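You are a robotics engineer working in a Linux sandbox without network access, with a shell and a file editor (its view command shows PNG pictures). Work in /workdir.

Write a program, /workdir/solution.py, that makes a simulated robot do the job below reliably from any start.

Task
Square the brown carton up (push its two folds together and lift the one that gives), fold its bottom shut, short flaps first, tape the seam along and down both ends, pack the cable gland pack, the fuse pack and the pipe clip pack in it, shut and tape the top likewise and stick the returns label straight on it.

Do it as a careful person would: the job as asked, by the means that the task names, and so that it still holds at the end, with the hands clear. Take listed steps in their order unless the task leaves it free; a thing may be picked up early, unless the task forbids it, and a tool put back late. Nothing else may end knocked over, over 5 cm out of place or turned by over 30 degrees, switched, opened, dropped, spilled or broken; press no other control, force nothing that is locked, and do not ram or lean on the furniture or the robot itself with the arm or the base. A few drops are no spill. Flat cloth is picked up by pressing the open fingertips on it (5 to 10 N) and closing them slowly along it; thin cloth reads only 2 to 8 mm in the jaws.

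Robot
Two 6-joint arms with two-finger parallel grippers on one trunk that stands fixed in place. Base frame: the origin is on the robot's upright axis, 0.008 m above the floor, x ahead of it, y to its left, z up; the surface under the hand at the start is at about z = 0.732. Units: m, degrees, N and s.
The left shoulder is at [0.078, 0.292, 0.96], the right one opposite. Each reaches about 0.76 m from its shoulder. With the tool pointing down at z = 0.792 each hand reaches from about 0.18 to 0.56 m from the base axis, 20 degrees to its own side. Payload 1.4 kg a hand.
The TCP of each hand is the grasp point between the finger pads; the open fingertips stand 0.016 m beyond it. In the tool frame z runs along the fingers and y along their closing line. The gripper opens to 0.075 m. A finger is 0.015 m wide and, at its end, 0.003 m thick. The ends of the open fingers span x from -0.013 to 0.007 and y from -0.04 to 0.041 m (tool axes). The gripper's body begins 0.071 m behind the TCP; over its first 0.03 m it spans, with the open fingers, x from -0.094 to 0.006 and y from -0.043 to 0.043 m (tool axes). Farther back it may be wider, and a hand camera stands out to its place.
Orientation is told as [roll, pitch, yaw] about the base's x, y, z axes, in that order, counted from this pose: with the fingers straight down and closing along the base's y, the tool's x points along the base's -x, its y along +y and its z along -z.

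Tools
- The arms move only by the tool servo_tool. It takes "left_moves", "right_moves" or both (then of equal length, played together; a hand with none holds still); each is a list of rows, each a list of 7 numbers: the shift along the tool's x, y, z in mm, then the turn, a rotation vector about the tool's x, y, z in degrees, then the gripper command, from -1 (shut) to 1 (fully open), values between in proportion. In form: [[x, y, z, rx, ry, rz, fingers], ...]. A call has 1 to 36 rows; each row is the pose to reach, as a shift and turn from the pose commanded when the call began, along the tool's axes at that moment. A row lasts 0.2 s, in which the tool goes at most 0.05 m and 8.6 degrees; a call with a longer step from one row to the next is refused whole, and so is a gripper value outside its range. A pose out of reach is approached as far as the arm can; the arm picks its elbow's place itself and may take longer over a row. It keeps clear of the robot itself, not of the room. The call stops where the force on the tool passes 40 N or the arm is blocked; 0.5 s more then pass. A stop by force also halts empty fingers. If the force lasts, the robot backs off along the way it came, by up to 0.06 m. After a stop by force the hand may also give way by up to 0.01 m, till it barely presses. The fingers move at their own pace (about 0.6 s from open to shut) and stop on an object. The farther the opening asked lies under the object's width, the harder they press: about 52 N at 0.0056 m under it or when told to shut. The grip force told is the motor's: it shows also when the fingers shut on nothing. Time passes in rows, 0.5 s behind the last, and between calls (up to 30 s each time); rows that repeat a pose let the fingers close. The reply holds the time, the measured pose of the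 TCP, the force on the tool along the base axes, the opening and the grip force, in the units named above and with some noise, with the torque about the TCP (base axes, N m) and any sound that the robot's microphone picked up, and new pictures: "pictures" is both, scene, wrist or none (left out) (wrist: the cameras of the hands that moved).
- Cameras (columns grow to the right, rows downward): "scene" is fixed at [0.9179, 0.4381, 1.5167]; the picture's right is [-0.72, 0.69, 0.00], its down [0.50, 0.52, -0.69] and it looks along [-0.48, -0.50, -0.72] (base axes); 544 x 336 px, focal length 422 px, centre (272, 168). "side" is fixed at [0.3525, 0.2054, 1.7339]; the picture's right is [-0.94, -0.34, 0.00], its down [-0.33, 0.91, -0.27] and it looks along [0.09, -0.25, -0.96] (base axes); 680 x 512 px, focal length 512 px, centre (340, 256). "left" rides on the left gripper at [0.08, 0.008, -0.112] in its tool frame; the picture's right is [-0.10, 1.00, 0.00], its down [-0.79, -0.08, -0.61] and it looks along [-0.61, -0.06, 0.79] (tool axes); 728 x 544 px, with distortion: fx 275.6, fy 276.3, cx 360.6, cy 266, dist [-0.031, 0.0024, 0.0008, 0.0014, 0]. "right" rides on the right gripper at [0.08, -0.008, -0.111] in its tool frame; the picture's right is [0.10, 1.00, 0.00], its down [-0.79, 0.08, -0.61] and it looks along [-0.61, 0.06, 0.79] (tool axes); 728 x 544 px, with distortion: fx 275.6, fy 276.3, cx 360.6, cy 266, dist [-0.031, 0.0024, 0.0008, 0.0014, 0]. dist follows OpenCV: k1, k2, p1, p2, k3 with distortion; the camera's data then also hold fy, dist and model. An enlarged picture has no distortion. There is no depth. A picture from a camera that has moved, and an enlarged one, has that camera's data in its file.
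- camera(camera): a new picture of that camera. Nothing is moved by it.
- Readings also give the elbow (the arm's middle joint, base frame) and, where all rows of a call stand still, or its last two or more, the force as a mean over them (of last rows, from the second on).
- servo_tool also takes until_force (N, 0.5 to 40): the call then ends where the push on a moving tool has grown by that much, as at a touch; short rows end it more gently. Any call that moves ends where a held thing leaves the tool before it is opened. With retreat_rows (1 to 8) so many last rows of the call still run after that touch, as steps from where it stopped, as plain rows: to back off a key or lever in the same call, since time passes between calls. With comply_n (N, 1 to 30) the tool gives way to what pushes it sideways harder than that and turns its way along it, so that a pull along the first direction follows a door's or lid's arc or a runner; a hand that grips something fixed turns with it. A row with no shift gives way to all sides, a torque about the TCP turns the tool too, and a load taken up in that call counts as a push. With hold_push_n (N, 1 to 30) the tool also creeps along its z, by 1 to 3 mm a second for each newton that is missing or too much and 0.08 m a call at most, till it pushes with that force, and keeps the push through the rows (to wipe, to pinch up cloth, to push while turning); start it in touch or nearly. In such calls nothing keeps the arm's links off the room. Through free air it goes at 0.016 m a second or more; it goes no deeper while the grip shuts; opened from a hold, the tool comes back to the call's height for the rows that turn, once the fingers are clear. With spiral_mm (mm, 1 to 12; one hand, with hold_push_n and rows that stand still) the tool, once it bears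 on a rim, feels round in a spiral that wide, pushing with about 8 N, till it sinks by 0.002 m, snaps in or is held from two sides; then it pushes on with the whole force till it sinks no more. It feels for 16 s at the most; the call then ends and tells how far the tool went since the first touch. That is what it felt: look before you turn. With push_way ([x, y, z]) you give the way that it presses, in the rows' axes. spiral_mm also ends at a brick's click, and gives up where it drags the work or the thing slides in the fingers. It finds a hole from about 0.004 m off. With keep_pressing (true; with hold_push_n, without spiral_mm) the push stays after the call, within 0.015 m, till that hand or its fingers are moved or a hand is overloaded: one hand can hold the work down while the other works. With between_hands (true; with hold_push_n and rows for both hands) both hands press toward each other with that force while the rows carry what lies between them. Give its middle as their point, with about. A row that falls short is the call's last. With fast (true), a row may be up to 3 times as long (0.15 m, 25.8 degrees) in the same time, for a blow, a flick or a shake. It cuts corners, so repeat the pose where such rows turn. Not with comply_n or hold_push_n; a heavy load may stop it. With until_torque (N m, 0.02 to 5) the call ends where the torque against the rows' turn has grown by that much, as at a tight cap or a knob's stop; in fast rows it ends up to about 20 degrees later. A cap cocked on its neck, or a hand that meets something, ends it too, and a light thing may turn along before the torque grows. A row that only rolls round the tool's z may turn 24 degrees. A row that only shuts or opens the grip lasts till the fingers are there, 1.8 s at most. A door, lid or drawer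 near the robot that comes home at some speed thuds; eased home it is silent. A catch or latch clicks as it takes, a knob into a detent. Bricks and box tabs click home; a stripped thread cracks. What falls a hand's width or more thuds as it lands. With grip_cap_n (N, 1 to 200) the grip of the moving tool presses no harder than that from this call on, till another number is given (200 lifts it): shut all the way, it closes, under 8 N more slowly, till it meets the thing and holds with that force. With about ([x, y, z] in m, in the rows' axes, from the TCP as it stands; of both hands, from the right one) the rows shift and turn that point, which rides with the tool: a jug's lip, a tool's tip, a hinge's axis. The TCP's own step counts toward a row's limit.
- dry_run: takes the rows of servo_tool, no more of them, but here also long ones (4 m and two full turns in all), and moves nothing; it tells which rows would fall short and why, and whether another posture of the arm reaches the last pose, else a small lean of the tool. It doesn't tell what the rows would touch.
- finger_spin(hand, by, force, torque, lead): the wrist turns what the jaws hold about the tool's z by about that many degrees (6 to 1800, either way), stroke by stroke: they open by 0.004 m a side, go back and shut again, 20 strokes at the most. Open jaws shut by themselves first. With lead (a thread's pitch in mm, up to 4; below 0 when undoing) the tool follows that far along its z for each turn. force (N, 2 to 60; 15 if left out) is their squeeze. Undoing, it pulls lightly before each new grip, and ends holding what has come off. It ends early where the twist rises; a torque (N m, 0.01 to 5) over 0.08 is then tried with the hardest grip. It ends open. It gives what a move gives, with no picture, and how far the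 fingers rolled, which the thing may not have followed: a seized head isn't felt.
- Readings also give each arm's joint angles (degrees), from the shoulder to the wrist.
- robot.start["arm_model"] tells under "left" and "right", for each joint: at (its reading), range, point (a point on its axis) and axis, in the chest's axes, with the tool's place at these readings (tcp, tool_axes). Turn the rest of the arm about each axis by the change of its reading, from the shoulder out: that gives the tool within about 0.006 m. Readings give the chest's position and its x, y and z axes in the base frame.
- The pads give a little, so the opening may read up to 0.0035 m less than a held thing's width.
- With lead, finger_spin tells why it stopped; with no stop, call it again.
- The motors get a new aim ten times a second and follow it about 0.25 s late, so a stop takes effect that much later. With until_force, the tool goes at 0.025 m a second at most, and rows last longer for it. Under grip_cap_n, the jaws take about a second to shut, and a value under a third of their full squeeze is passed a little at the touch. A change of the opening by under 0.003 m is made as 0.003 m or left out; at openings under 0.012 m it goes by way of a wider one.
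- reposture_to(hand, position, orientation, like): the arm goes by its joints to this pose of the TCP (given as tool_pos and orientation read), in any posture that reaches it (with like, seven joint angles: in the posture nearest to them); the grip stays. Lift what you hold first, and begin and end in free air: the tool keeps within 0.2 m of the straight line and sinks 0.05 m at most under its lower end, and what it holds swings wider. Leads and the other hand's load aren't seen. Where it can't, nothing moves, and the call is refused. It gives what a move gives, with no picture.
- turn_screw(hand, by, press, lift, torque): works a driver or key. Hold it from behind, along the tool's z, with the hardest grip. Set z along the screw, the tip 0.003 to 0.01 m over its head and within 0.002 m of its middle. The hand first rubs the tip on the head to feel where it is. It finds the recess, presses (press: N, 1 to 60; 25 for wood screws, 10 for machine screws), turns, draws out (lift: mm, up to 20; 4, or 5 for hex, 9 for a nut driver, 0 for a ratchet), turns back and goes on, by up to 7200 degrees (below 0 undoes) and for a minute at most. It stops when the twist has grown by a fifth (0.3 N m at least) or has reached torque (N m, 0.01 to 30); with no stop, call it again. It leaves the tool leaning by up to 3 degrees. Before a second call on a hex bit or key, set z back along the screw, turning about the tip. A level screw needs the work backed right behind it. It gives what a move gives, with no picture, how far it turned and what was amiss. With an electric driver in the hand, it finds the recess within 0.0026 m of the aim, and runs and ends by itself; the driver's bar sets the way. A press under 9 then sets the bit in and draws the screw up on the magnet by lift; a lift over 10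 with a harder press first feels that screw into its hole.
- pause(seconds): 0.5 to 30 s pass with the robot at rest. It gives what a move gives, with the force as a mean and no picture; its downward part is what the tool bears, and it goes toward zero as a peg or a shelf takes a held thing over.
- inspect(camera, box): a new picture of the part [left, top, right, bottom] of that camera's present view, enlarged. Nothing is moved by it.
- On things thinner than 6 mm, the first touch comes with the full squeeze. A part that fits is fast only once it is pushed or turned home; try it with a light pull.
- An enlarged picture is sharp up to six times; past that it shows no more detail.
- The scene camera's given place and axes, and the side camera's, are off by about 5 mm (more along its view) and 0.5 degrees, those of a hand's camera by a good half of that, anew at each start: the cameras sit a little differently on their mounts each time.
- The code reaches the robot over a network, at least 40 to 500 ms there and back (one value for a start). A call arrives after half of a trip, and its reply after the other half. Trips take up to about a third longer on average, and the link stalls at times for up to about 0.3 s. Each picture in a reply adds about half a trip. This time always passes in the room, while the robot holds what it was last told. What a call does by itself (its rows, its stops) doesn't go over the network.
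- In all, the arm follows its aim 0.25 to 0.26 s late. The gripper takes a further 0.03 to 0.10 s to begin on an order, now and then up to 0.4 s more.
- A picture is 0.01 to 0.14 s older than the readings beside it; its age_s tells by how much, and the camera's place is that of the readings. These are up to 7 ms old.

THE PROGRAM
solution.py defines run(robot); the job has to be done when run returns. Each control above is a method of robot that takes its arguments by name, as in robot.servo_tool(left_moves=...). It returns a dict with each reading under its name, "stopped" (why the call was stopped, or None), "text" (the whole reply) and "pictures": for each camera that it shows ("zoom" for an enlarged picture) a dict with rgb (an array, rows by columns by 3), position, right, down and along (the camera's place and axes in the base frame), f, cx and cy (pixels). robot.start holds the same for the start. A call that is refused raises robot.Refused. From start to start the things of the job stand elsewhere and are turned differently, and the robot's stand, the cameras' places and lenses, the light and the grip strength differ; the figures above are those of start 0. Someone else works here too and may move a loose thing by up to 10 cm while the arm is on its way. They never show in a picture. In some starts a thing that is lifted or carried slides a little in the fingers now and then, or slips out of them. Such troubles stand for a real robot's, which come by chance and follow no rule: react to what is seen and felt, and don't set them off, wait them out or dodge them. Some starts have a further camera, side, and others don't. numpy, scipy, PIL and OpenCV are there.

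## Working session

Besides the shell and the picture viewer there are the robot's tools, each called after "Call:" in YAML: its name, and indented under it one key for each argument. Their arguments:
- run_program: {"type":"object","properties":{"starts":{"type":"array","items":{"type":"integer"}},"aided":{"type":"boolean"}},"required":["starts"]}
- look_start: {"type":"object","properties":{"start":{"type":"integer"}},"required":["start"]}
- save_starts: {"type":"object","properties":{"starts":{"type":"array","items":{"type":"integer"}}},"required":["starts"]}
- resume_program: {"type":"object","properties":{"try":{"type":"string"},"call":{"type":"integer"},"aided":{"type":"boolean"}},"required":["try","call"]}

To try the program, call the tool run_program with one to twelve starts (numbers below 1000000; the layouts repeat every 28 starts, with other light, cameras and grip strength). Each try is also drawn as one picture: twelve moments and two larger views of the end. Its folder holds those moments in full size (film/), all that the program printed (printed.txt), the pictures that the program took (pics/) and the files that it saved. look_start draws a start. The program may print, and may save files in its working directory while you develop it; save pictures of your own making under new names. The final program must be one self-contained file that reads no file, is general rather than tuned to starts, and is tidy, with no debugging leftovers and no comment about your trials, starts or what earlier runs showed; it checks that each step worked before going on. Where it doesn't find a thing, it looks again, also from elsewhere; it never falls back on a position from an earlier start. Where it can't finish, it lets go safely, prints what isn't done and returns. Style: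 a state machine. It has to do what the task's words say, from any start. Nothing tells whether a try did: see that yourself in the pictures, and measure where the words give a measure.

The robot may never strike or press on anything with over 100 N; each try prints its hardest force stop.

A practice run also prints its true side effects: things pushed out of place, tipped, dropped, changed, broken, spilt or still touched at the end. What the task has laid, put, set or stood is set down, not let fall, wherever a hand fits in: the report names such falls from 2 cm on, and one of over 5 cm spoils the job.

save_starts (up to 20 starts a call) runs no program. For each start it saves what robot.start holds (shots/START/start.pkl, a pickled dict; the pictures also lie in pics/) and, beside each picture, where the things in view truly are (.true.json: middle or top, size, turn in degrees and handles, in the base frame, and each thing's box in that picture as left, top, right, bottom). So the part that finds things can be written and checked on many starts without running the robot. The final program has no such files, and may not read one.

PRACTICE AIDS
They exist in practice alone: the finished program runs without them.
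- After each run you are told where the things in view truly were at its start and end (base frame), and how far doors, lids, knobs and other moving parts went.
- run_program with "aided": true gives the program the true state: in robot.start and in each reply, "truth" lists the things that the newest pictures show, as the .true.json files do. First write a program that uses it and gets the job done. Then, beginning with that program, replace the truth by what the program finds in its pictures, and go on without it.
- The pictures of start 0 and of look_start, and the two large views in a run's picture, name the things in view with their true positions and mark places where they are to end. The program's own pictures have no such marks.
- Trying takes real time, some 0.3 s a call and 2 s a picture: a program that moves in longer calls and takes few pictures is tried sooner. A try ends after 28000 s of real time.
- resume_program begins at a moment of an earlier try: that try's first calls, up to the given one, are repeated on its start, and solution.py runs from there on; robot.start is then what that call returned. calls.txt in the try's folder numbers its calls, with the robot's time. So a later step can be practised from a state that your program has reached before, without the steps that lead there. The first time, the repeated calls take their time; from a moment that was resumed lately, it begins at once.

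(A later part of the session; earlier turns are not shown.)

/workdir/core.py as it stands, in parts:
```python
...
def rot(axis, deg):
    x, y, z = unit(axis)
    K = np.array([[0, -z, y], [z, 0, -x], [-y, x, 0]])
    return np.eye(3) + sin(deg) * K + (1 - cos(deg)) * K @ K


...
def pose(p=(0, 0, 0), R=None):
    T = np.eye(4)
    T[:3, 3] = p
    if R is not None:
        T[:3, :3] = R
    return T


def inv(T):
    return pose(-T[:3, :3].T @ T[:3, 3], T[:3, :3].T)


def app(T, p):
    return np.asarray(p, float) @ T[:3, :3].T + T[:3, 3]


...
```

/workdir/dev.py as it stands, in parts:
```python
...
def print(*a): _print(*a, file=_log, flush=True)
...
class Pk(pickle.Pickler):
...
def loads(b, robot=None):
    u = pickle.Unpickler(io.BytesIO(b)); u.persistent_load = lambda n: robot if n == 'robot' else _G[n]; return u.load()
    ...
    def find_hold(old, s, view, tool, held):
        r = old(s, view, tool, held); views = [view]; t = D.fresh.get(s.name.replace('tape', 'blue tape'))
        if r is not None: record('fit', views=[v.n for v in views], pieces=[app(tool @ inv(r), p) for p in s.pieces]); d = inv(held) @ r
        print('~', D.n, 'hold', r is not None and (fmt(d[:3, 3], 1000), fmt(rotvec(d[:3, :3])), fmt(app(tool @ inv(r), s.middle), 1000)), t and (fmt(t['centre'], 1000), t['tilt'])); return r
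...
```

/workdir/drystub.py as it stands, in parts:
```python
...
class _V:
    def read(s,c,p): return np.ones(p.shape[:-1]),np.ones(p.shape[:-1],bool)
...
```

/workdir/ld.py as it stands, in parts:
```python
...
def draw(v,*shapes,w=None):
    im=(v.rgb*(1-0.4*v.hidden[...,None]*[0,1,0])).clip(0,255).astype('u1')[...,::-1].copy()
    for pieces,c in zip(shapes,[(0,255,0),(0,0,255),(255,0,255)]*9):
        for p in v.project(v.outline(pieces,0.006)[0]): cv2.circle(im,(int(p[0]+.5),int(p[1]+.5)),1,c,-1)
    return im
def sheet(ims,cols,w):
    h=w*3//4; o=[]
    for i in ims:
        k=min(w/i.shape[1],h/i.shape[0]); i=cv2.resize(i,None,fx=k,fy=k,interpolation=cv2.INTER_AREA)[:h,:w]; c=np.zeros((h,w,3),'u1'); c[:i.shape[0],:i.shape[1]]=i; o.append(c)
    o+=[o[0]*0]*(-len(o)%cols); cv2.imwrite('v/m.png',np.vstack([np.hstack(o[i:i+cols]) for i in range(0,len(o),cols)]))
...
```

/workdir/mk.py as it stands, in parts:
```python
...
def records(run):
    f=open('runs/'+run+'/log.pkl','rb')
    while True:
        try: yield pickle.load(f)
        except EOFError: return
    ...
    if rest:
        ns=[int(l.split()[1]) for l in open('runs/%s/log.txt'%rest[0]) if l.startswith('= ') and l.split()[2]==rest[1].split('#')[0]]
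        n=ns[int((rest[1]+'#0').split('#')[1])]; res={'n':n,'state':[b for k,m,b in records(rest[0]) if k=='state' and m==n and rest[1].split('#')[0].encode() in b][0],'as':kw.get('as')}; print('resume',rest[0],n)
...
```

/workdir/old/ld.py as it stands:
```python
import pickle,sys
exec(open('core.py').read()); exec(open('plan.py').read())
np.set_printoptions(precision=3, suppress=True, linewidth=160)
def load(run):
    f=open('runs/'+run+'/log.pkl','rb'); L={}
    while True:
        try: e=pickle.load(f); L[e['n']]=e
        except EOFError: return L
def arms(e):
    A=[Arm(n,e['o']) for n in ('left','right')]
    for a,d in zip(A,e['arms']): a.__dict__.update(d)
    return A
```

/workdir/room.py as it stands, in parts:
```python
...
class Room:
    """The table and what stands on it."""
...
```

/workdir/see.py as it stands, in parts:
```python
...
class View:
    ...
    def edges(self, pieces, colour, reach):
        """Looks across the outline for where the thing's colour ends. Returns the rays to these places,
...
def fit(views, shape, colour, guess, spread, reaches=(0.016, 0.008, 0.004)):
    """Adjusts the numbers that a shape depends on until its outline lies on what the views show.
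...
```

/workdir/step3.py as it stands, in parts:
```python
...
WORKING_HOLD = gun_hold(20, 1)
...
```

Call:
run_program:
  starts: [65,66,67,68,69,70,71,72]
  aided: true

```text
start 65: the program ran to its end; ended at 1017 s after 714 calls; force stops 0; side effects: none; picture: runs/104_start65/film.png
truly, at the start (base frame, m): brown carton middle [0.472, 0.092, 0.747], turned -62.0 degrees; cable gland pack middle [0.348, 0.263, 0.765], turned 104.0 degrees; brown carton inside top [0.433, 0.071, 0.824], turned -62.0 degrees; fuse pack middle [0.453, 0.469, 0.755], turned -151.0 degrees; pipe clip pack middle [0.34, 0.417, 0.764], turned 29.0 degrees; returns label middle [0.636, 0.27, 0.82], turned -52.0 degrees; brown carton left bottom flap middle [0.381, 0.083, 0.754], turned to 0.0 degrees (shut 90.0, open 0.0); brown carton front bottom flap middle [0.394, 0.05, 0.747], turned to 0.0 degrees (shut 90.0, open 0.0); brown carton back bottom flap middle [0.466, -0.082, 0.756], turned to 0.0 degrees (shut 90.0, open 0.0); brown carton left wall middle [0.455, 0.123, 0.754], turned to 2.0 degrees (shut 90.0, open 0.0); brown carton right bottom flap middle [0.486, -0.111, 0.75], turned to -0.0 degrees (shut 90.0, open 0.0); brown carton left top flap middle [0.53, 0.164, 0.754], turned to 0.0 degrees (shut 90.0, open 0.0); brown carton back wall middle [0.544, -0.039, 0.756], turned to 178.0 degrees (shut 90.0, open 0.0); brown carton front top flap middle [0.55, 0.135, 0.747], turned to 0.0 degrees (shut 90.0, open 0.0); brown carton right wall middle [0.561, -0.07, 0.75], turned to 2.0 degrees (shut 90.0, open 0.0); label feeder middle [0.657, 0.286, 0.783], turned -52.0 degrees
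truly, at the end (base frame, m): brown carton middle [0.381, -0.135, 0.872], turned -43.0 degrees; cable gland pack middle [0.348, 0.263, 0.765], turned 104.0 degrees; brown carton inside top [0.433, -0.079, 0.916], turned -43.0 degrees; fuse pack middle [0.453, 0.469, 0.755], turned -151.0 degrees; pipe clip pack middle [0.34, 0.417, 0.764], turned 29.0 degrees; returns label middle [0.636, 0.27, 0.82], turned -52.0 degrees; brown carton front bottom flap middle [0.401, -0.112, 0.945], turned to 52.9 degrees (shut 90.0, open 0.0); brown carton right bottom flap middle [0.49, -0.13, 0.919], turned to 88.7 degrees (shut 90.0, open 0.0); brown carton left bottom flap middle [0.381, -0.032, 0.919], turned to 88.7 degrees (shut 90.0, open 0.0); brown carton front top flap middle [0.381, -0.134, 0.783], turned to 1.5 degrees (shut 90.0, open 0.0); brown carton left wall middle [0.354, -0.004, 0.872], turned to 87.5 degrees (shut 90.0, open 0.0); brown carton right wall middle [0.517, -0.157, 0.872], turned to 87.5 degrees (shut 90.0, open 0.0); brown carton back bottom flap middle [0.47, -0.049, 0.946], turned to 52.0 degrees (shut 90.0, open 0.0); brown carton left top flap middle [0.354, -0.004, 0.787], turned to 0.0 degrees (shut 90.0, open 0.0); brown carton right top flap middle [0.517, -0.157, 0.787], turned to -0.0 degrees (shut 90.0, open 0.0); brown carton back wall middle [0.49, -0.027, 0.872], turned to 92.5 degrees (shut 90.0, open 0.0)
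truly, parts that move: brown carton left bottom flap turns from 90 (shut) to 0 (open) degrees: 0 at the start, 0 to 116.7 on the way, 88.7 at the end; brown carton front bottom flap turns from 90 (shut) to 0 (open) degrees: 0 at the start, 0 to 90.3 on the way, 52.9 at the end; brown carton back bottom flap turns from 90 (shut) to 0 (open) degrees: 0 at the start, -8.7 to 90.3 on the way, 52 at the end; brown carton left wall turns from 90 (shut) to 0 (open) degrees: 2 at the start, 2 to 135 on the way, 87.5 at the end; brown carton right bottom flap turns from 90 (shut) to 0 (open) degrees: -0 at the start, -0 to 117.4 on the way, 88.7 at the end; brown carton left top flap turns from 90 (shut) to 0 (open) degrees: 0 at the start, 0 to 0 on the way, 0 at the end; brown carton back wall turns from 90 (shut) to 0 (open) degrees: 178 at the start, 45 to 178 on the way, 92.5 at the end; brown carton front top flap turns from 90 (shut) to 0 (open) degrees: 0 at the start, 0 to 7.1 on the way, 1.5 at the end

start 66: the program ran to its end; ended at 176 s after 148 calls; force stops 0; side effects: none; picture: runs/104_start66/film.png
truly, at the start (base frame, m): cable gland pack middle [0.495, -0.045, 0.76], turned 113.0 degrees; brown carton inside top [0.562, -0.259, 0.819], turned -86.0 degrees; fuse pack middle [0.616, -0.018, 0.75], turned 115.0 degrees; pipe clip pack middle [0.561, 0.182, 0.759], turned 142.0 degrees; returns label middle [0.728, -0.037, 0.815], turned -72.0 degrees; brown carton left bottom flap middle [0.519, -0.227, 0.748], turned to 0.0 degrees (shut 90.0, open 0.0); brown carton front bottom flap middle [0.518, -0.262, 0.742], turned to 0.0 degrees (shut 90.0, open 0.0); brown carton back bottom flap middle [0.528, -0.412, 0.751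], turned to 0.0 degrees (shut 90.0, open 0.0); brown carton left wall middle [0.604, -0.221, 0.748], turned to 2.0 degrees (shut 90.0, open 0.0); brown carton right bottom flap middle [0.534, -0.446, 0.744], turned to -0.0 degrees (shut 90.0, open 0.0); brown carton back wall middle [0.617, -0.406, 0.751], turned to 178.0 degrees (shut 90.0, open 0.0); brown carton right wall middle [0.619, -0.441, 0.744], turned to 2.0 degrees (shut 90.0, open 0.0)
truly, at the end (base frame, m): brown carton middle [0.606, -0.256, 0.742], turned -86.0 degrees; cable gland pack middle [0.443, 0.235, 0.76], turned 150.0 degrees; brown carton inside top [0.562, -0.259, 0.819], turned -86.0 degrees; fuse pack middle [0.603, 0.253, 0.75], turned 135.0 degrees; pipe clip pack middle [0.561, 0.182, 0.759], turned 142.0 degrees; returns label middle [0.728, -0.037, 0.815], turned -72.0 degrees; brown carton front bottom flap middle [0.518, -0.262, 0.742], turned to 0.0 degrees (shut 90.0, open 0.0); brown carton left bottom flap middle [0.519, -0.227, 0.748], turned to 0.0 degrees (shut 90.0, open 0.0); brown carton back bottom flap middle [0.528, -0.412, 0.751], turned to 0.0 degrees (shut 90.0, open 0.0); brown carton right bottom flap middle [0.534, -0.446, 0.744], turned to -0.0 degrees (shut 90.0, open 0.0); brown carton left wall middle [0.604, -0.221, 0.748], turned to 2.0 degrees (shut 90.0, open 0.0); brown carton back wall middle [0.617, -0.406, 0.751], turned to 178.0 degrees (shut 90.0, open 0.0)
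truly, parts that move: brown carton left bottom flap turns from 90 (shut) to 0 (open) degrees: 0 at the start, 0 to 0 on the way, 0 at the end; brown carton front bottom flap turns from 90 (shut) to 0 (open) degrees: 0 at the start, 0 to 0 on the way, 0 at the end; brown carton back bottom flap turns from 90 (shut) to 0 (open) degrees: 0 at the start, 0 to 0 on the way, 0 at the end; brown carton left wall turns from 90 (shut) to 0 (open) degrees: 2 at the start, 2 to 2 on the way, 2 at the end; brown carton right bottom flap turns from 90 (shut) to 0 (open) degrees: -0 at the start, -0 to -0 on the way, -0 at the end; brown carton back wall turns from 90 (shut) to 0 (open) degrees: 178 at the start, 178 to 178 on the way, 178 at the end; brown carton right wall turns from 90 (shut) to 0 (open) degrees: 2 at the start, 2 to 2 on the way, 2 at the end; brown carton left top flap turns from 90 (shut) to 0 (open) degrees: 0 at the start, 0 to 0 on the way, 0 at the end

start 67: the program ran to its end; ended at 841 s after 720 calls; force stops 0; side effects: none; picture: runs/104_start67/film.png
truly, at the start (base frame, m): brown carton middle [0.489, -0.015, 0.745], turned -92.0 degrees; cable gland pack middle [0.418, 0.203, 0.763], turned 3.0 degrees; brown carton inside top [0.444, -0.014, 0.821], turned -92.0 degrees; fuse pack middle [0.545, 0.378, 0.753], turned -25.0 degrees; pipe clip pack middle [0.405, 0.321, 0.762], turned 40.0 degrees; returns label middle [0.631, 0.227, 0.818], turned -91.0 degrees; brown carton front bottom flap middle [0.4, -0.013, 0.745], turned to 0.0 degrees (shut 90.0, open 0.0); brown carton back bottom flap middle [0.395, -0.162, 0.754], turned to 0.0 degrees (shut 90.0, open 0.0); brown carton left bottom flap middle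 [0.405, 0.022, 0.751], turned to 0.0 degrees (shut 90.0, open 0.0); brown carton right bottom flap middle [0.398, -0.198, 0.747], turned to -0.0 degrees (shut 90.0, open 0.0); brown carton back wall middle [0.484, -0.165, 0.754], turned to 178.0 degrees (shut 90.0, open 0.0); brown carton left wall middle [0.49, 0.02, 0.751], turned to 2.0 degrees (shut 90.0, open 0.0); brown carton right wall middle [0.483, -0.201, 0.747], turned to 2.0 degrees (shut 90.0, open 0.0); label feeder middle [0.657, 0.227, 0.78], turned -91.0 degrees; brown carton left top flap middle [0.575, 0.017, 0.751], turned to 0.0 degrees (shut 90.0, open 0.0); brown carton front top flap middle [0.578, -0.018, 0.745], turned to 0.0 degrees (shut 90.0, open 0.0)
truly, at the end (base frame, m): brown carton middle [0.379, -0.148, 0.869], turned -39.0 degrees; cable gland pack middle [0.418, 0.203, 0.763], turned 3.0 degrees; brown carton inside top [0.427, -0.087, 0.914], turned -39.0 degrees; fuse pack middle [0.545, 0.378, 0.753], turned -25.0 degrees; pipe clip pack middle [0.405, 0.321, 0.762], turned 40.0 degrees; returns label middle [0.631, 0.227, 0.818], turned -91.0 degrees; brown carton front bottom flap middle [0.398, -0.124, 0.943], turned to 53.0 degrees (shut 90.0, open 0.0); brown carton right bottom flap middle [0.488, -0.134, 0.917], turned to 88.7 degrees (shut 90.0, open 0.0); brown carton left bottom flap middle [0.371, -0.044, 0.917], turned to 88.7 degrees (shut 90.0, open 0.0); brown carton right wall middle [0.517, -0.159, 0.869], turned to 87.7 degrees (shut 90.0, open 0.0); brown carton front top flap middle [0.38, -0.147, 0.78], turned to 1.0 degrees (shut 90.0, open 0.0); brown carton back bottom flap middle [0.461, -0.055, 0.944], turned to 51.8 degrees (shut 90.0, open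 0.0); blue tape gun middle [0.381, -0.469, 0.772], turned 22.0 degrees; brown carton left wall middle [0.342, -0.019, 0.869], turned to 87.7 degrees (shut 90.0, open 0.0); brown carton right top flap middle [0.517, -0.159, 0.784], turned to -0.0 degrees (shut 90.0, open 0.0); brown carton back wall middle [0.48, -0.031, 0.869], turned to 92.3 degrees (shut 90.0, open 0.0)
truly, parts that move: brown carton front bottom flap turns from 90 (shut) to 0 (open) degrees: 0 at the start, -1.6 to 90.3 on the way, 53 at the end; brown carton back bottom flap turns from 90 (shut) to 0 (open) degrees: 0 at the start, -8.6 to 90.3 on the way, 51.8 at the end; brown carton left bottom flap turns from 90 (shut) to 0 (open) degrees: 0 at the start, 0 to 116.1 on the way, 88.7 at the end; brown carton right bottom flap turns from 90 (shut) to 0 (open) degrees: -0 at the start, -0 to 114.8 on the way, 88.7 at the end; brown carton back wall turns from 90 (shut) to 0 (open) degrees: 178 at the start, 45 to 178 on the way, 92.3 at the end; brown carton left wall turns from 90 (shut) to 0 (open) degrees: 2 at the start, 2 to 135 on the way, 87.7 at the end; brown carton right wall turns from 90 (shut) to 0 (open) degrees: 2 at the start, 2 to 135 on the way, 87.7 at the end; brown carton left top flap turns from 90 (shut) to 0 (open) degrees: 0 at the start, 0 to 0 on the way, -0 at the end

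start 68: the program ran to its end; ended at 289 s after 174 calls; force stops 0; side effects: none; picture: runs/104_start68/film.png
truly, at the start (base frame, m): brown carton middle [0.357, -0.014, 0.74], turned -67.0 degrees; cable gland pack middle [0.298, 0.248, 0.758], turned 95.0 degrees; brown carton inside top [0.316, -0.031, 0.816], turned -67.0 degrees; fuse pack middle [0.416, 0.208, 0.748], turned -52.0 degrees; pipe clip pack middle [0.425, 0.462, 0.757], turned -160.0 degrees; returns label middle [0.526, 0.287, 0.813], turned -100.0 degrees; brown carton left bottom flap middle [0.265, -0.015, 0.746], turned to 0.0 degrees (shut 90.0, open 0.0); brown carton front bottom flap middle [0.275, -0.049, 0.74], turned to 0.0 degrees (shut 90.0, open 0.0); brown carton left wall middle [0.343, 0.018, 0.746], turned to 2.0 degrees (shut 90.0, open 0.0); brown carton left top flap middle [0.422, 0.051, 0.746], turned to 0.0 degrees (shut 90.0, open 0.0); brown carton front top flap middle [0.439, 0.02, 0.74], turned to 0.0 degrees (shut 90.0, open 0.0); brown carton back bottom flap middle [0.333, -0.187, 0.749], turned to 0.0 degrees (shut 90.0, open 0.0); brown carton back wall middle [0.415, -0.153, 0.749], turned to 178.0 degrees (shut 90.0, open 0.0); label feeder middle [0.552, 0.283, 0.775], turned -100.0 degrees; brown carton back top flap middle [0.497, -0.118, 0.749], turned to 0.0 degrees (shut 90.0, open 0.0)
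truly, at the end (base frame, m): brown carton middle [0.476, -0.045, 0.74], turned -102.0 degrees; cable gland pack middle [0.298, 0.248, 0.758], turned 95.0 degrees; brown carton inside top [0.433, -0.036, 0.816], turned -102.0 degrees; fuse pack middle [0.416, 0.208, 0.748], turned -52.0 degrees; pipe clip pack middle [0.425, 0.462, 0.757], turned -160.0 degrees; returns label middle [0.526, 0.287, 0.813], turned -100.0 degrees; brown carton right bottom flap middle [0.354, -0.208, 0.742], turned to -0.0 degrees (shut 90.0, open 0.0); brown carton back bottom flap middle [0.358, -0.173, 0.749], turned to 0.0 degrees (shut 90.0, open 0.0); brown carton right wall middle [0.437, -0.226, 0.742], turned to 2.0 degrees (shut 90.0, open 0.0); brown carton back wall middle [0.444, -0.192, 0.749], turned to 178.0 degrees (shut 90.0, open 0.0); label feeder middle [0.552, 0.283, 0.775], turned -100.0 degrees; brown carton back top flap middle [0.531, -0.211, 0.749], turned to 0.0 degrees (shut 90.0, open 0.0); brown carton front bottom flap middle [0.39, -0.026, 0.74], turned to 0.0 degrees (shut 90.0, open 0.0); blue tape gun middle [0.585, -0.407, 0.767], turned 21.0 degrees; brown carton left bottom flap middle [0.401, 0.007, 0.746], turned to 0.0 degrees (shut 90.0, open 0.0); brown carton left wall middle [0.484, -0.011, 0.746], turned to 2.0 degrees (shut 90.0, open 0.0)
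truly, parts that move: brown carton left bottom flap turns from 90 (shut) to 0 (open) degrees: 0 at the start, 0 to 0 on the way, 0 at the end; brown carton front bottom flap turns from 90 (shut) to 0 (open) degrees: 0 at the start, 0 to 0 on the way, 0 at the end; brown carton left wall turns from 90 (shut) to 0 (open) degrees: 2 at the start, 2 to 2 on the way, 2 at the end; brown carton left top flap turns from 90 (shut) to 0 (open) degrees: 0 at the start, 0 to 0 on the way, 0 at the end; brown carton front top flap turns from 90 (shut) to 0 (open) degrees: 0 at the start, 0 to 0 on the way, 0 at the end; brown carton back bottom flap turns from 90 (shut) to 0 (open) degrees: 0 at the start, 0 to 0 on the way, 0 at the end; brown carton back wall turns from 90 (shut) to 0 (open) degrees: 178 at the start, 178 to 178 on the way, 178 at the end; brown carton back top flap turns from 90 (shut) to 0 (open) degrees: 0 at the start, 0 to 0 on the way, 0 at the end

start 69: the program ran to its end; ended at 571 s after 436 calls; force stops 0; side effects: none; picture: runs/104_start69/film.png
truly, at the start (base frame, m): brown carton middle [0.366, -0.193, 0.748], turned -106.0 degrees; cable gland pack middle [0.456, 0.07, 0.767], turned 46.0 degrees; brown carton inside top [0.323, -0.181, 0.825], turned -106.0 degrees; fuse pack middle [0.506, -0.051, 0.757], turned 169.0 degrees; pipe clip pack middle [0.605, 0.044, 0.766], turned -140.0 degrees; returns label middle [0.661, -0.105, 0.822], turned -123.0 degrees; brown carton back wall middle [0.325, -0.337, 0.758], turned to 178.0 degrees (shut 90.0, open 0.0); brown carton back bottom flap middle [0.239, -0.312, 0.758], turned to 0.0 degrees (shut 90.0, open 0.0); brown carton back top flap middle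 [0.41, -0.362, 0.758], turned to 0.0 degrees (shut 90.0, open 0.0); brown carton left wall middle [0.376, -0.159, 0.755], turned to 2.0 degrees (shut 90.0, open 0.0); brown carton front bottom flap middle [0.281, -0.168, 0.748], turned to 0.0 degrees (shut 90.0, open 0.0); brown carton front top flap middle [0.452, -0.217, 0.748], turned to 0.0 degrees (shut 90.0, open 0.0); brown carton left bottom flap middle [0.294, -0.136, 0.755], turned to 0.0 degrees (shut 90.0, open 0.0); brown carton left top flap middle [0.457, -0.183, 0.755], turned to 0.0 degrees (shut 90.0, open 0.0); blue tape gun middle [0.178, -0.554, 0.776], turned -40.0 degrees; leaflet middle [0.645, -0.486, 0.879], turned -119.0 degrees
truly, at the end (base frame, m): brown carton middle [0.361, -0.177, 0.748], turned -102.0 degrees; cable gland pack middle [0.572, 0.201, 0.767], turned 1.0 degrees; brown carton inside top [0.318, -0.168, 0.825], turned -102.0 degrees; fuse pack middle [0.472, 0.143, 0.757], turned 150.0 degrees; pipe clip pack middle [0.605, 0.044, 0.766], turned -140.0 degrees; returns label middle [0.661, -0.105, 0.822], turned -123.0 degrees; brown carton back wall middle [0.35, -0.229, 0.892], turned to 111.0 degrees (shut 90.0, open 0.0); brown carton back bottom flap middle [0.263, -0.21, 0.893], turned to -1.3 degrees (shut 90.0, open 0.0); brown carton back top flap middle [0.436, -0.248, 0.892], turned to 0.0 degrees (shut 90.0, open 0.0); brown carton right wall middle [0.331, -0.312, 0.82], turned to 69.0 degrees (shut 90.0, open 0.0); brown carton right bottom flap middle [0.248, -0.294, 0.82], turned to -0.0 degrees (shut 90.0, open 0.0); brown carton right top flap middle [0.414, -0.331, 0.82], turned to -0.0 degrees (shut 90.0, open 0.0); brown carton left wall middle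 [0.379, -0.094, 0.821], turned to 69.0 degrees (shut 90.0, open 0.0); brown carton left bottom flap middle [0.297, -0.076, 0.821], turned to -0.0 degrees (shut 90.0, open 0.0); brown carton front bottom flap middle [0.274, -0.158, 0.749], turned to 0.1 degrees (shut 90.0, open 0.0); brown carton left top flap middle [0.462, -0.112, 0.821], turned to -0.0 degrees (shut 90.0, open 0.0)
truly, parts that move: brown carton back wall turns from 90 (shut) to 0 (open) degrees: 178 at the start, 45 to 178 on the way, 111 at the end; brown carton back bottom flap turns from 90 (shut) to 0 (open) degrees: 0 at the start, -7.6 to 0 on the way, -1.3 at the end; brown carton back top flap turns from 90 (shut) to 0 (open) degrees: 0 at the start, 0 to 0 on the way, 0 at the end; brown carton left wall turns from 90 (shut) to 0 (open) degrees: 2 at the start, 2 to 135 on the way, 69 at the end; brown carton front bottom flap turns from 90 (shut) to 0 (open) degrees: 0 at the start, 0 to 0.1 on the way, 0.1 at the end; brown carton front top flap turns from 90 (shut) to 0 (open) degrees: 0 at the start, 0 to 2.6 on the way, 1.2 at the end; brown carton left bottom flap turns from 90 (shut) to 0 (open) degrees: 0 at the start, 0 to 0 on the way, -0 at the end; brown carton left top flap turns from 90 (shut) to 0 (open) degrees: 0 at the start, 0 to 0 on the way, -0 at the end

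start 70: the program ran to its end; ended at 1028 s after 872 calls; force stops 0; side effects: none; picture: runs/104_start70/film.png
truly, at the start (base frame, m): brown carton middle [0.459, -0.199, 0.739], turned -82.0 degrees; cable gland pack middle [0.522, 0.021, 0.757], turned 158.0 degrees; brown carton inside top [0.415, -0.205, 0.815], turned -82.0 degrees; fuse pack middle [0.447, 0.171, 0.747], turned -37.0 degrees; pipe clip pack middle [0.401, 0.007, 0.756], turned -131.0 degrees; returns label middle [0.607, 0.17, 0.812], turned -98.0 degrees; brown carton left bottom flap middle [0.37, -0.175, 0.745], turned to 0.0 degrees (shut 90.0, open 0.0); brown carton front bottom flap middle [0.371, -0.21, 0.739], turned to 0.0 degrees (shut 90.0, open 0.0); brown carton back bottom flap middle [0.39, -0.359, 0.748], turned to 0.0 degrees (shut 90.0, open 0.0); brown carton left wall middle [0.454, -0.164, 0.745], turned to 2.0 degrees (shut 90.0, open 0.0); brown carton back wall middle [0.478, -0.347, 0.748], turned to 178.0 degrees (shut 90.0, open 0.0); brown carton left top flap middle [0.538, -0.153, 0.745], turned to 0.0 degrees (shut 90.0, open 0.0); brown carton front top flap middle [0.547, -0.187, 0.739], turned to 0.0 degrees (shut 90.0, open 0.0); brown carton back top flap middle [0.567, -0.336, 0.748], turned to 0.0 degrees (shut 90.0, open 0.0)
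truly, at the end (base frame, m): brown carton middle [0.387, -0.151, 0.863], turned -41.0 degrees; cable gland pack middle [0.477, 0.322, 0.757], turned 153.0 degrees; brown carton inside top [0.438, -0.093, 0.908], turned -41.0 degrees; fuse pack middle [0.447, 0.171, 0.747], turned -37.0 degrees; pipe clip pack middle [0.402, 0.26, 0.756], turned -135.0 degrees; returns label middle [0.607, 0.17, 0.812], turned -98.0 degrees; brown carton front bottom flap middle [0.407, -0.128, 0.937], turned to 52.8 degrees (shut 90.0, open 0.0); brown carton right bottom flap middle [0.497, -0.143, 0.911], turned to 88.7 degrees (shut 90.0, open 0.0); brown carton left bottom flap middle [0.384, -0.048, 0.911], turned to 88.7 degrees (shut 90.0, open 0.0); brown carton back bottom flap middle [0.473, -0.062, 0.938], turned to 51.8 degrees (shut 90.0, open 0.0); brown carton right wall middle [0.524, -0.169, 0.863], turned to 87.5 degrees (shut 90.0, open 0.0); brown carton front top flap middle [0.388, -0.15, 0.774], turned to 1.4 degrees (shut 90.0, open 0.0); brown carton left wall middle [0.356, -0.021, 0.863], turned to 87.5 degrees (shut 90.0, open 0.0); brown carton back wall middle [0.493, -0.04, 0.863], turned to 92.5 degrees (shut 90.0, open 0.0); brown carton right top flap middle [0.524, -0.169, 0.778], turned to 0.0 degrees (shut 90.0, open 0.0); blue tape gun middle [0.45, -0.512, 0.766], turned 29.0 degrees
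truly, parts that move: brown carton left bottom flap turns from 90 (shut) to 0 (open) degrees: 0 at the start, 0 to 114 on the way, 88.7 at the end; brown carton front bottom flap turns from 90 (shut) to 0 (open) degrees: 0 at the start, -3.4 to 90.3 on the way, 52.8 at the end; brown carton back bottom flap turns from 90 (shut) to 0 (open) degrees: 0 at the start, -7.3 to 90.3 on the way, 51.8 at the end; brown carton left wall turns from 90 (shut) to 0 (open) degrees: 2 at the start, 2 to 135 on the way, 87.5 at the end; brown carton back wall turns from 90 (shut) to 0 (open) degrees: 178 at the start, 45 to 178 on the way, 92.5 at the end; brown carton left top flap turns from 90 (shut) to 0 (open) degrees: 0 at the start, 0 to 0 on the way, -0 at the end; brown carton front top flap turns from 90 (shut) to 0 (open) degrees: 0 at the start, -1.9 to 8 on the way, 1.4 at the end; brown carton back top flap turns from 90 (shut) to 0 (open) degrees: 0 at the start, -1.1 to 9.4 on the way, -0.4 at the end

start 71: the program ran to its end; ended at 623 s after 367 calls; force stops 0; side effects: pk glands on the floor; pk glands was dropped, not set down; picture: runs/104_start71/film.png
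truly, at the start (base frame, m): brown carton middle [0.357, -0.135, 0.751], turned -136.0 degrees; cable gland pack middle [0.362, 0.109, 0.77], turned 141.0 degrees; brown carton inside top [0.326, -0.103, 0.828], turned -136.0 degrees; fuse pack middle [0.441, 0.184, 0.76], turned -152.0 degrees; pipe clip pack middle [0.579, 0.113, 0.769], turned -135.0 degrees; returns label middle [0.625, 0.006, 0.825], turned -108.0 degrees; brown carton left wall middle [0.382, -0.111, 0.758], turned to 2.0 degrees (shut 90.0, open 0.0); brown carton left bottom flap middle [0.323, -0.05, 0.758], turned to 0.0 degrees (shut 90.0, open 0.0); brown carton front bottom flap middle [0.295, -0.072, 0.751], turned to 0.0 degrees (shut 90.0, open 0.0); brown carton back wall middle [0.249, -0.24, 0.761], turned to 178.0 degrees (shut 90.0, open 0.0); brown carton back bottom flap middle [0.187, -0.176, 0.761], turned to 0.0 degrees (shut 90.0, open 0.0); brown carton left top flap middle [0.441, -0.172, 0.758], turned to 0.0 degrees (shut 90.0, open 0.0); brown carton front top flap middle [0.418, -0.199, 0.751], turned to 0.0 degrees (shut 90.0, open 0.0); brown carton back top flap middle [0.311, -0.304, 0.761], turned to 0.0 degrees (shut 90.0, open 0.0); leaflet middle [0.569, -0.358, 0.882], turned -135.0 degrees; label feeder middle [0.649, -0.002, 0.787], turned -108.0 degrees
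truly, at the end (base frame, m): brown carton middle [0.344, -0.051, 0.751], turned -103.0 degrees; cable gland pack middle [0.379, 0.392, 0.03], turned -106.0 degrees; brown carton inside top [0.301, -0.041, 0.828], turned -103.0 degrees; fuse pack middle [0.533, 0.3, 0.76], turned -166.0 degrees; pipe clip pack middle [0.579, 0.113, 0.769], turned -135.0 degrees; returns label middle [0.625, 0.006, 0.825], turned -108.0 degrees; brown carton right wall middle [0.302, -0.231, 0.754], turned to 2.0 degrees (shut 90.0, open 0.0); brown carton back wall middle [0.31, -0.197, 0.761], turned to 178.0 degrees (shut 90.0, open 0.0); brown carton back top flap middle [0.396, -0.217, 0.76], turned to 0.4 degrees (shut 90.0, open 0.0); brown carton back bottom flap middle [0.223, -0.176, 0.761], turned to 0.1 degrees (shut 90.0, open 0.0); leaflet middle [0.569, -0.358, 0.882], turned -135.0 degrees; blue tape gun middle [0.092, -0.513, 0.779], turned -7.0 degrees; brown carton front top flap middle [0.431, -0.071, 0.752], turned to 0.1 degrees (shut 90.0, open 0.0); brown carton front bottom flap middle [0.258, -0.03, 0.752], turned to 0.3 degrees (shut 90.0, open 0.0); brown carton left wall middle [0.352, -0.017, 0.758], turned to 2.0 degrees (shut 90.0, open 0.0); brown carton left bottom flap middle [0.27, 0.003, 0.758], turned to -0.0 degrees (shut 90.0, open 0.0)
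truly, parts that move: brown carton left wall turns from 90 (shut) to 0 (open) degrees: 2 at the start, 2 to 2.1 on the way, 2 at the end; brown carton left bottom flap turns from 90 (shut) to 0 (open) degrees: 0 at the start, 0 to 0.4 on the way, -0 at the end; brown carton front bottom flap turns from 90 (shut) to 0 (open) degrees: 0 at the start, 0 to 0.3 on the way, 0.3 at the end; brown carton back wall turns from 90 (shut) to 0 (open) degrees: 178 at the start, 177.9 to 178 on the way, 178 at the end; brown carton back bottom flap turns from 90 (shut) to 0 (open) degrees: 0 at the start, 0 to 0.1 on the way, 0.1 at the end; brown carton left top flap turns from 90 (shut) to 0 (open) degrees: 0 at the start, 0 to 0.1 on the way, 0.1 at the end; brown carton front top flap turns from 90 (shut) to 0 (open) degrees: 0 at the start, 0 to 0.1 on the way, 0.1 at the end; brown carton back top flap turns from 90 (shut) to 0 (open) degrees: 0 at the start, 0 to 0.5 on the way, 0.4 at the end

start 72: the program ran to its end; ended at 484 s after 388 calls; force stops 0; side effects: none; picture: runs/104_start72/film.png
truly, at the start (base frame, m): brown carton middle [0.505, -0.146, 0.751], turned -111.0 degrees; cable gland pack middle [0.361, 0.223, 0.769], turned -94.0 degrees; brown carton inside top [0.463, -0.13, 0.828], turned -111.0 degrees; fuse pack middle [0.491, 0.052, 0.759], turned -177.0 degrees; pipe clip pack middle [0.499, 0.215, 0.768], turned 175.0 degrees; returns label middle [0.615, 0.075, 0.824], turned -99.0 degrees; brown carton back bottom flap middle [0.368, -0.254, 0.76], turned to 0.0 degrees (shut 90.0, open 0.0); brown carton front bottom flap middle [0.422, -0.114, 0.751], turned to 0.0 degrees (shut 90.0, open 0.0); brown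 carton left bottom flap middle [0.438, -0.083, 0.757], turned to 0.0 degrees (shut 90.0, open 0.0); brown carton back wall middle [0.451, -0.286, 0.76], turned to 178.0 degrees (shut 90.0, open 0.0); brown carton left wall middle [0.517, -0.113, 0.757], turned to 2.0 degrees (shut 90.0, open 0.0); brown carton back top flap middle [0.534, -0.318, 0.76], turned to 0.0 degrees (shut 90.0, open 0.0); brown carton front top flap middle [0.588, -0.178, 0.751], turned to 0.0 degrees (shut 90.0, open 0.0); brown carton left top flap middle [0.597, -0.144, 0.757], turned to 0.0 degrees (shut 90.0, open 0.0)
truly, at the end (base frame, m): brown carton middle [0.432, -0.171, 0.876], turned -28.0 degrees; cable gland pack middle [0.361, 0.223, 0.769], turned -94.0 degrees; brown carton inside top [0.468, -0.103, 0.92], turned -28.0 degrees; fuse pack middle [0.599, 0.377, 0.759], turned 166.0 degrees; pipe clip pack middle [0.499, 0.215, 0.768], turned 175.0 degrees; returns label middle [0.615, 0.075, 0.824], turned -99.0 degrees; brown carton front bottom flap middle [0.435, -0.166, 0.964], turned to 8.6 degrees (shut 90.0, open 0.0); brown carton left bottom flap middle [0.404, -0.071, 0.927], turned to 82.6 degrees (shut 90.0, open 0.0); brown carton left wall middle [0.371, -0.052, 0.876], turned to 88.4 degrees (shut 90.0, open 0.0); brown carton right bottom flap middle [0.535, -0.138, 0.924], turned to 87.2 degrees (shut 90.0, open 0.0); brown carton front top flap middle [0.433, -0.171, 0.787], turned to 1.3 degrees (shut 90.0, open 0.0); brown carton back bottom flap middle [0.498, -0.055, 0.959], turned to 32.6 degrees (shut 90.0, open 0.0); blue tape gun middle [0.407, -0.489, 0.778], turned 50.0 degrees; brown carton right wall middle [0.569, -0.156, 0.876], turned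 to 88.4 degrees (shut 90.0, open 0.0); brown carton left top flap middle [0.371, -0.052, 0.791], turned to -0.0 degrees (shut 90.0, open 0.0); brown carton back wall middle [0.507, -0.037, 0.876], turned to 91.6 degrees (shut 90.0, open 0.0)
truly, parts that move: brown carton back bottom flap turns from 90 (shut) to 0 (open) degrees: 0 at the start, -7.7 to 61.9 on the way, 32.6 at the end; brown carton front bottom flap turns from 90 (shut) to 0 (open) degrees: 0 at the start, -1.7 to 21.6 on the way, 8.6 at the end; brown carton left bottom flap turns from 90 (shut) to 0 (open) degrees: 0 at the start, 0 to 115.6 on the way, 82.6 at the end; brown carton back wall turns from 90 (shut) to 0 (open) degrees: 178 at the start, 45 to 178 on the way, 91.6 at the end; brown carton left wall turns from 90 (shut) to 0 (open) degrees: 2 at the start, 2 to 135 on the way, 88.4 at the end; brown carton back top flap turns from 90 (shut) to 0 (open) degrees: 0 at the start, -0.7 to 9.8 on the way, -0.3 at the end; brown carton front top flap turns from 90 (shut) to 0 (open) degrees: 0 at the start, -0.1 to 3 on the way, 1.3 at the end; brown carton left top flap turns from 90 (shut) to 0 (open) degrees: 0 at the start, 0 to 0 on the way, -0 at the end
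```

```bash
cd /workdir && ./sm 104 4
```

```text
65: square@67 !reach 95 right [ -5.  56.  44.  90.  38. -23.] | !SHORT 95 right row 3 (row 3: joint 4 at its end (1 is at the shoulder); short by 0.005 m and 0.0 degrees) | fold_long_flaps@173 !STOP 187 row 6 (left hand): the held thing left the tool | take_gun@223 !SETBACK 353 the tape gun cannot be taken [take_gun, fetch] | END in take_gun@608 714 826s (85 events)
66: arrange@54 !reach 106 left [ 25.  85.  14.  48.  66. -31.] | !SETBACK 120 the left arm cannot reach [arrange, slide, plan_slide, __init__] | arrange@124 !SETBACK 128 the left arm cannot reach [arrange, slide, plan_slide, __init__] | arrange@132 !SETBACK 136 the left arm cannot reach [arrange, slide, plan_slide, __init__] | END in arrange@140 148 195s (5 events)
67: fold_long_flaps@154 !STOP 168 row 5 (left hand): the held thing left the tool | take_gun@204 !SETBACK 338 the tape gun cannot be taken [take_gun, fetch] | take_gun@353 !SETBACK 471 the tape gun cannot be taken [take_gun, fetch] | take_gun@475 !SETBACK 591 the tape gun cannot be taken [take_gun, fetch] | END in take_gun@595 720 756s (5 events)
68: square@64 !SETBACK 106 the carton is not as it should be [square, locate] | stand@110 !SETBACK 119 the flap was missed [stand, lift_by_flap] | stand@126 !SETBACK 135 the flap was missed [stand, lift_by_flap] | stand@142 !SETBACK 151 the flap was missed [stand, lift_by_flap] | END in stand@158 174 251s (5 events)
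69: square@177 !reach 205 right [-50.  29.  92.  91.  43. -52.] | !SHORT 205 right row 3 (row 3: joint 4 at its end (1 is at the shoulder); short by 0.01 m and 0.0 degrees) | turn_gun@227 !SETBACK 273 the tape gun cannot be taken [turn_gun, fetch] | turn_gun@290 !SETBACK 336 the tape gun cannot be taken [turn_gun, fetch] | END in turn_gun@386 436 510s (6 events)
70: fold_long_flaps@215 !SETBACK 265 a long flap is caught [fold_long_flaps, shut_flap] | take_gun@334 !SETBACK 480 the tape gun cannot be taken [take_gun, fetch] | take_gun@484 !SETBACK 613 the tape gun cannot be taken [take_gun, fetch] | take_gun@617 !SETBACK 739 the tape gun cannot be taken [take_gun, fetch] | END in take_gun@743 872 902s (5 events)
71: measure@6 !SETBACK 63 the tape gun is not to be seen [measure, seek] | arrange@126 !SOUND 166 [thud] | !SETBACK 178 the cable gland pack is not to be seen [arrange, put_aside, put, sight, seek] | square@219 !SETBACK 238 the carton has not opened [square] | END in stand@352 367 473s (9 events)
72: fold_long_flaps@217 !SETBACK 244 a long flap is caught [fold_long_flaps, shut_flap] | fold_long_flaps@261 !SETBACK 315 a long flap is caught [fold_long_flaps, shut_flap] | fold_long_flaps@332 !SETBACK 361 a long flap is caught [fold_long_flaps, shut_flap] | fold_long_flaps@380 !SETBACK 384 the right arm has no room [fold_long_flaps, centre, lift_by_walls, plan_lift, __init__] | END in fold_long_flaps@380 388 483s (4 events)
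```

```bash
cd /workdir && ./lg 104_65 224 262 eg | cut -c1-1300; echo; ./lg 104_69 227 250 eg | cut -c1-900
```

```text
~ 231 tape gun True 3 share 0.73 ('524,-397', 59) ('510,-430,774', 60.0) | 232 fetch r-3,-1,-5 g50 w88 bb52 fb53 lb89 rb89 @440,-76,872 y-45 t90 | 233 settle r-1,1,-4 g50 | 234 r0,1,1 g50 | 235 fetch r2,0,3 g50 | 236 settle r-1,2,-1 g50 | 237 grip r-1,2,-0 g22 | 238 fetch r-1,4,1 g22 | ~ 239 hold False ('511,-429,790', 0) | 240 r4,0,8 g22 | 241 release r2,0,0 g22 | 242 grip r2,0,-0 g50 | 243 release r-2,4,-3 g50 | ~ 246 tape gun True 3 share 0.77 ('528,-399', 57) ('513,-432,774', 58.0) | ~ 250 tape gun True 3 share 0.76 ('528,-399', 57) ('513,-432,774', 58.0) | 251 fetch r0,1,-1 g50 | 252 r-1,0,-1 g50 | 253 grip r-2,2,-3 g22 | 254 fetch r-4,4,-4 g22 | ~ 255 hold False ('511,-430,788', 1) | 256 r2,1,6 g22 | 257 release r-1,0,-5 g22 | 258 grip r-1,0,-5 g50 | 259 release r-3,2,-4 g50 | ~ 262 tape gun True 3 share 0.78 ('529,-400', 56) ('514,-433,774', 57.0)

~ 231 tape gun False 3 share 0.39 False ('178,-554,776', -40.0) | ~ 233 tape gun False 1 share 0.00 False ('178,-554,776', -40.0) | ~ 235 tape gun True 1 share 0.60 ('210,-579', -64) ('178,-554,776', -40.0) | ~ 239 tape gun False 3 share 0.39 False ('178,-554,776', -40.0) | ~ 241 tape gun False 1 share 0.00 False ('178,-554,776', -40.0) | ~ 243 tape gun True 1 share 0.60 ('211,-580', -56) ('178,-554,776', -40.0) | ~ 247 tape gun False 3 share 0.48 False ('178,-554,776', -40.0) | ~ 249 tape gun True 1 share 0.83 ('212,-579', -56) ('178,-554,776', -40.0) | ~ 253 tape gun False 3 share 0.48 False ('178,-554,776', -40.0)
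```

```bash
cd /workdir && cat >> ld.py <<'E'
def vw(run,n): return [loads(b) for k,m,b in mk.records(run.replace('_','_start')) if k=='view' and m==n][0]
E
cat > t.py <<'E'
exec(open('ld.py').read())
gun=Room().gun; ims=[]
for run,n in (('104_65',239),('104_67',None),('104_70',None)):
    n=n or int([l for l in open('runs/%s/log.txt'%run.replace('_','_start')) if 'hold False' in l][0].split()[1])
    ve=vw(run,n); arm=ve['arms'][1]; v=ve['view']
    shape=lambda x:[app(arm.T @ inv(WORKING_HOLD @ pose(x[:3], rot(Z, x[3]))), piece) for piece in gun.pieces]
    x,s=fit([v], shape, 'blue', (0, 0, 0, 0), (0.02, 0.004, 0.02, 3), (0.016, 0.008, 0.004, 0.003)); print(x,s,[ (len(e[0]),e[2]) for e in [v.edges([p],'blue',0.003) for p in shape(x)]], gun.find_hold(v,arm.T,WORKING_HOLD) is None)
    im=draw(v,shape([0,0,0,0]),shape(x)); ims.append(cv2.resize(im[30:330,150:550],None,fx=2,fy=2))
sheet(ims,3,450)
E
python3 t.py
```

```text
[-0.001 -0.001  0.004  2.178] 0.3 [(0, np.int64(0)), (10, np.int64(10))] True
[ 0.002  0.001 -0.005  1.19 ] 0.4 [(0, np.int64(0)), (13, np.int64(13))] True
[0.002 0.    0.001 0.007] 0.03333333333333333 [(0, np.int64(0)), (1, np.int64(1))] True
```

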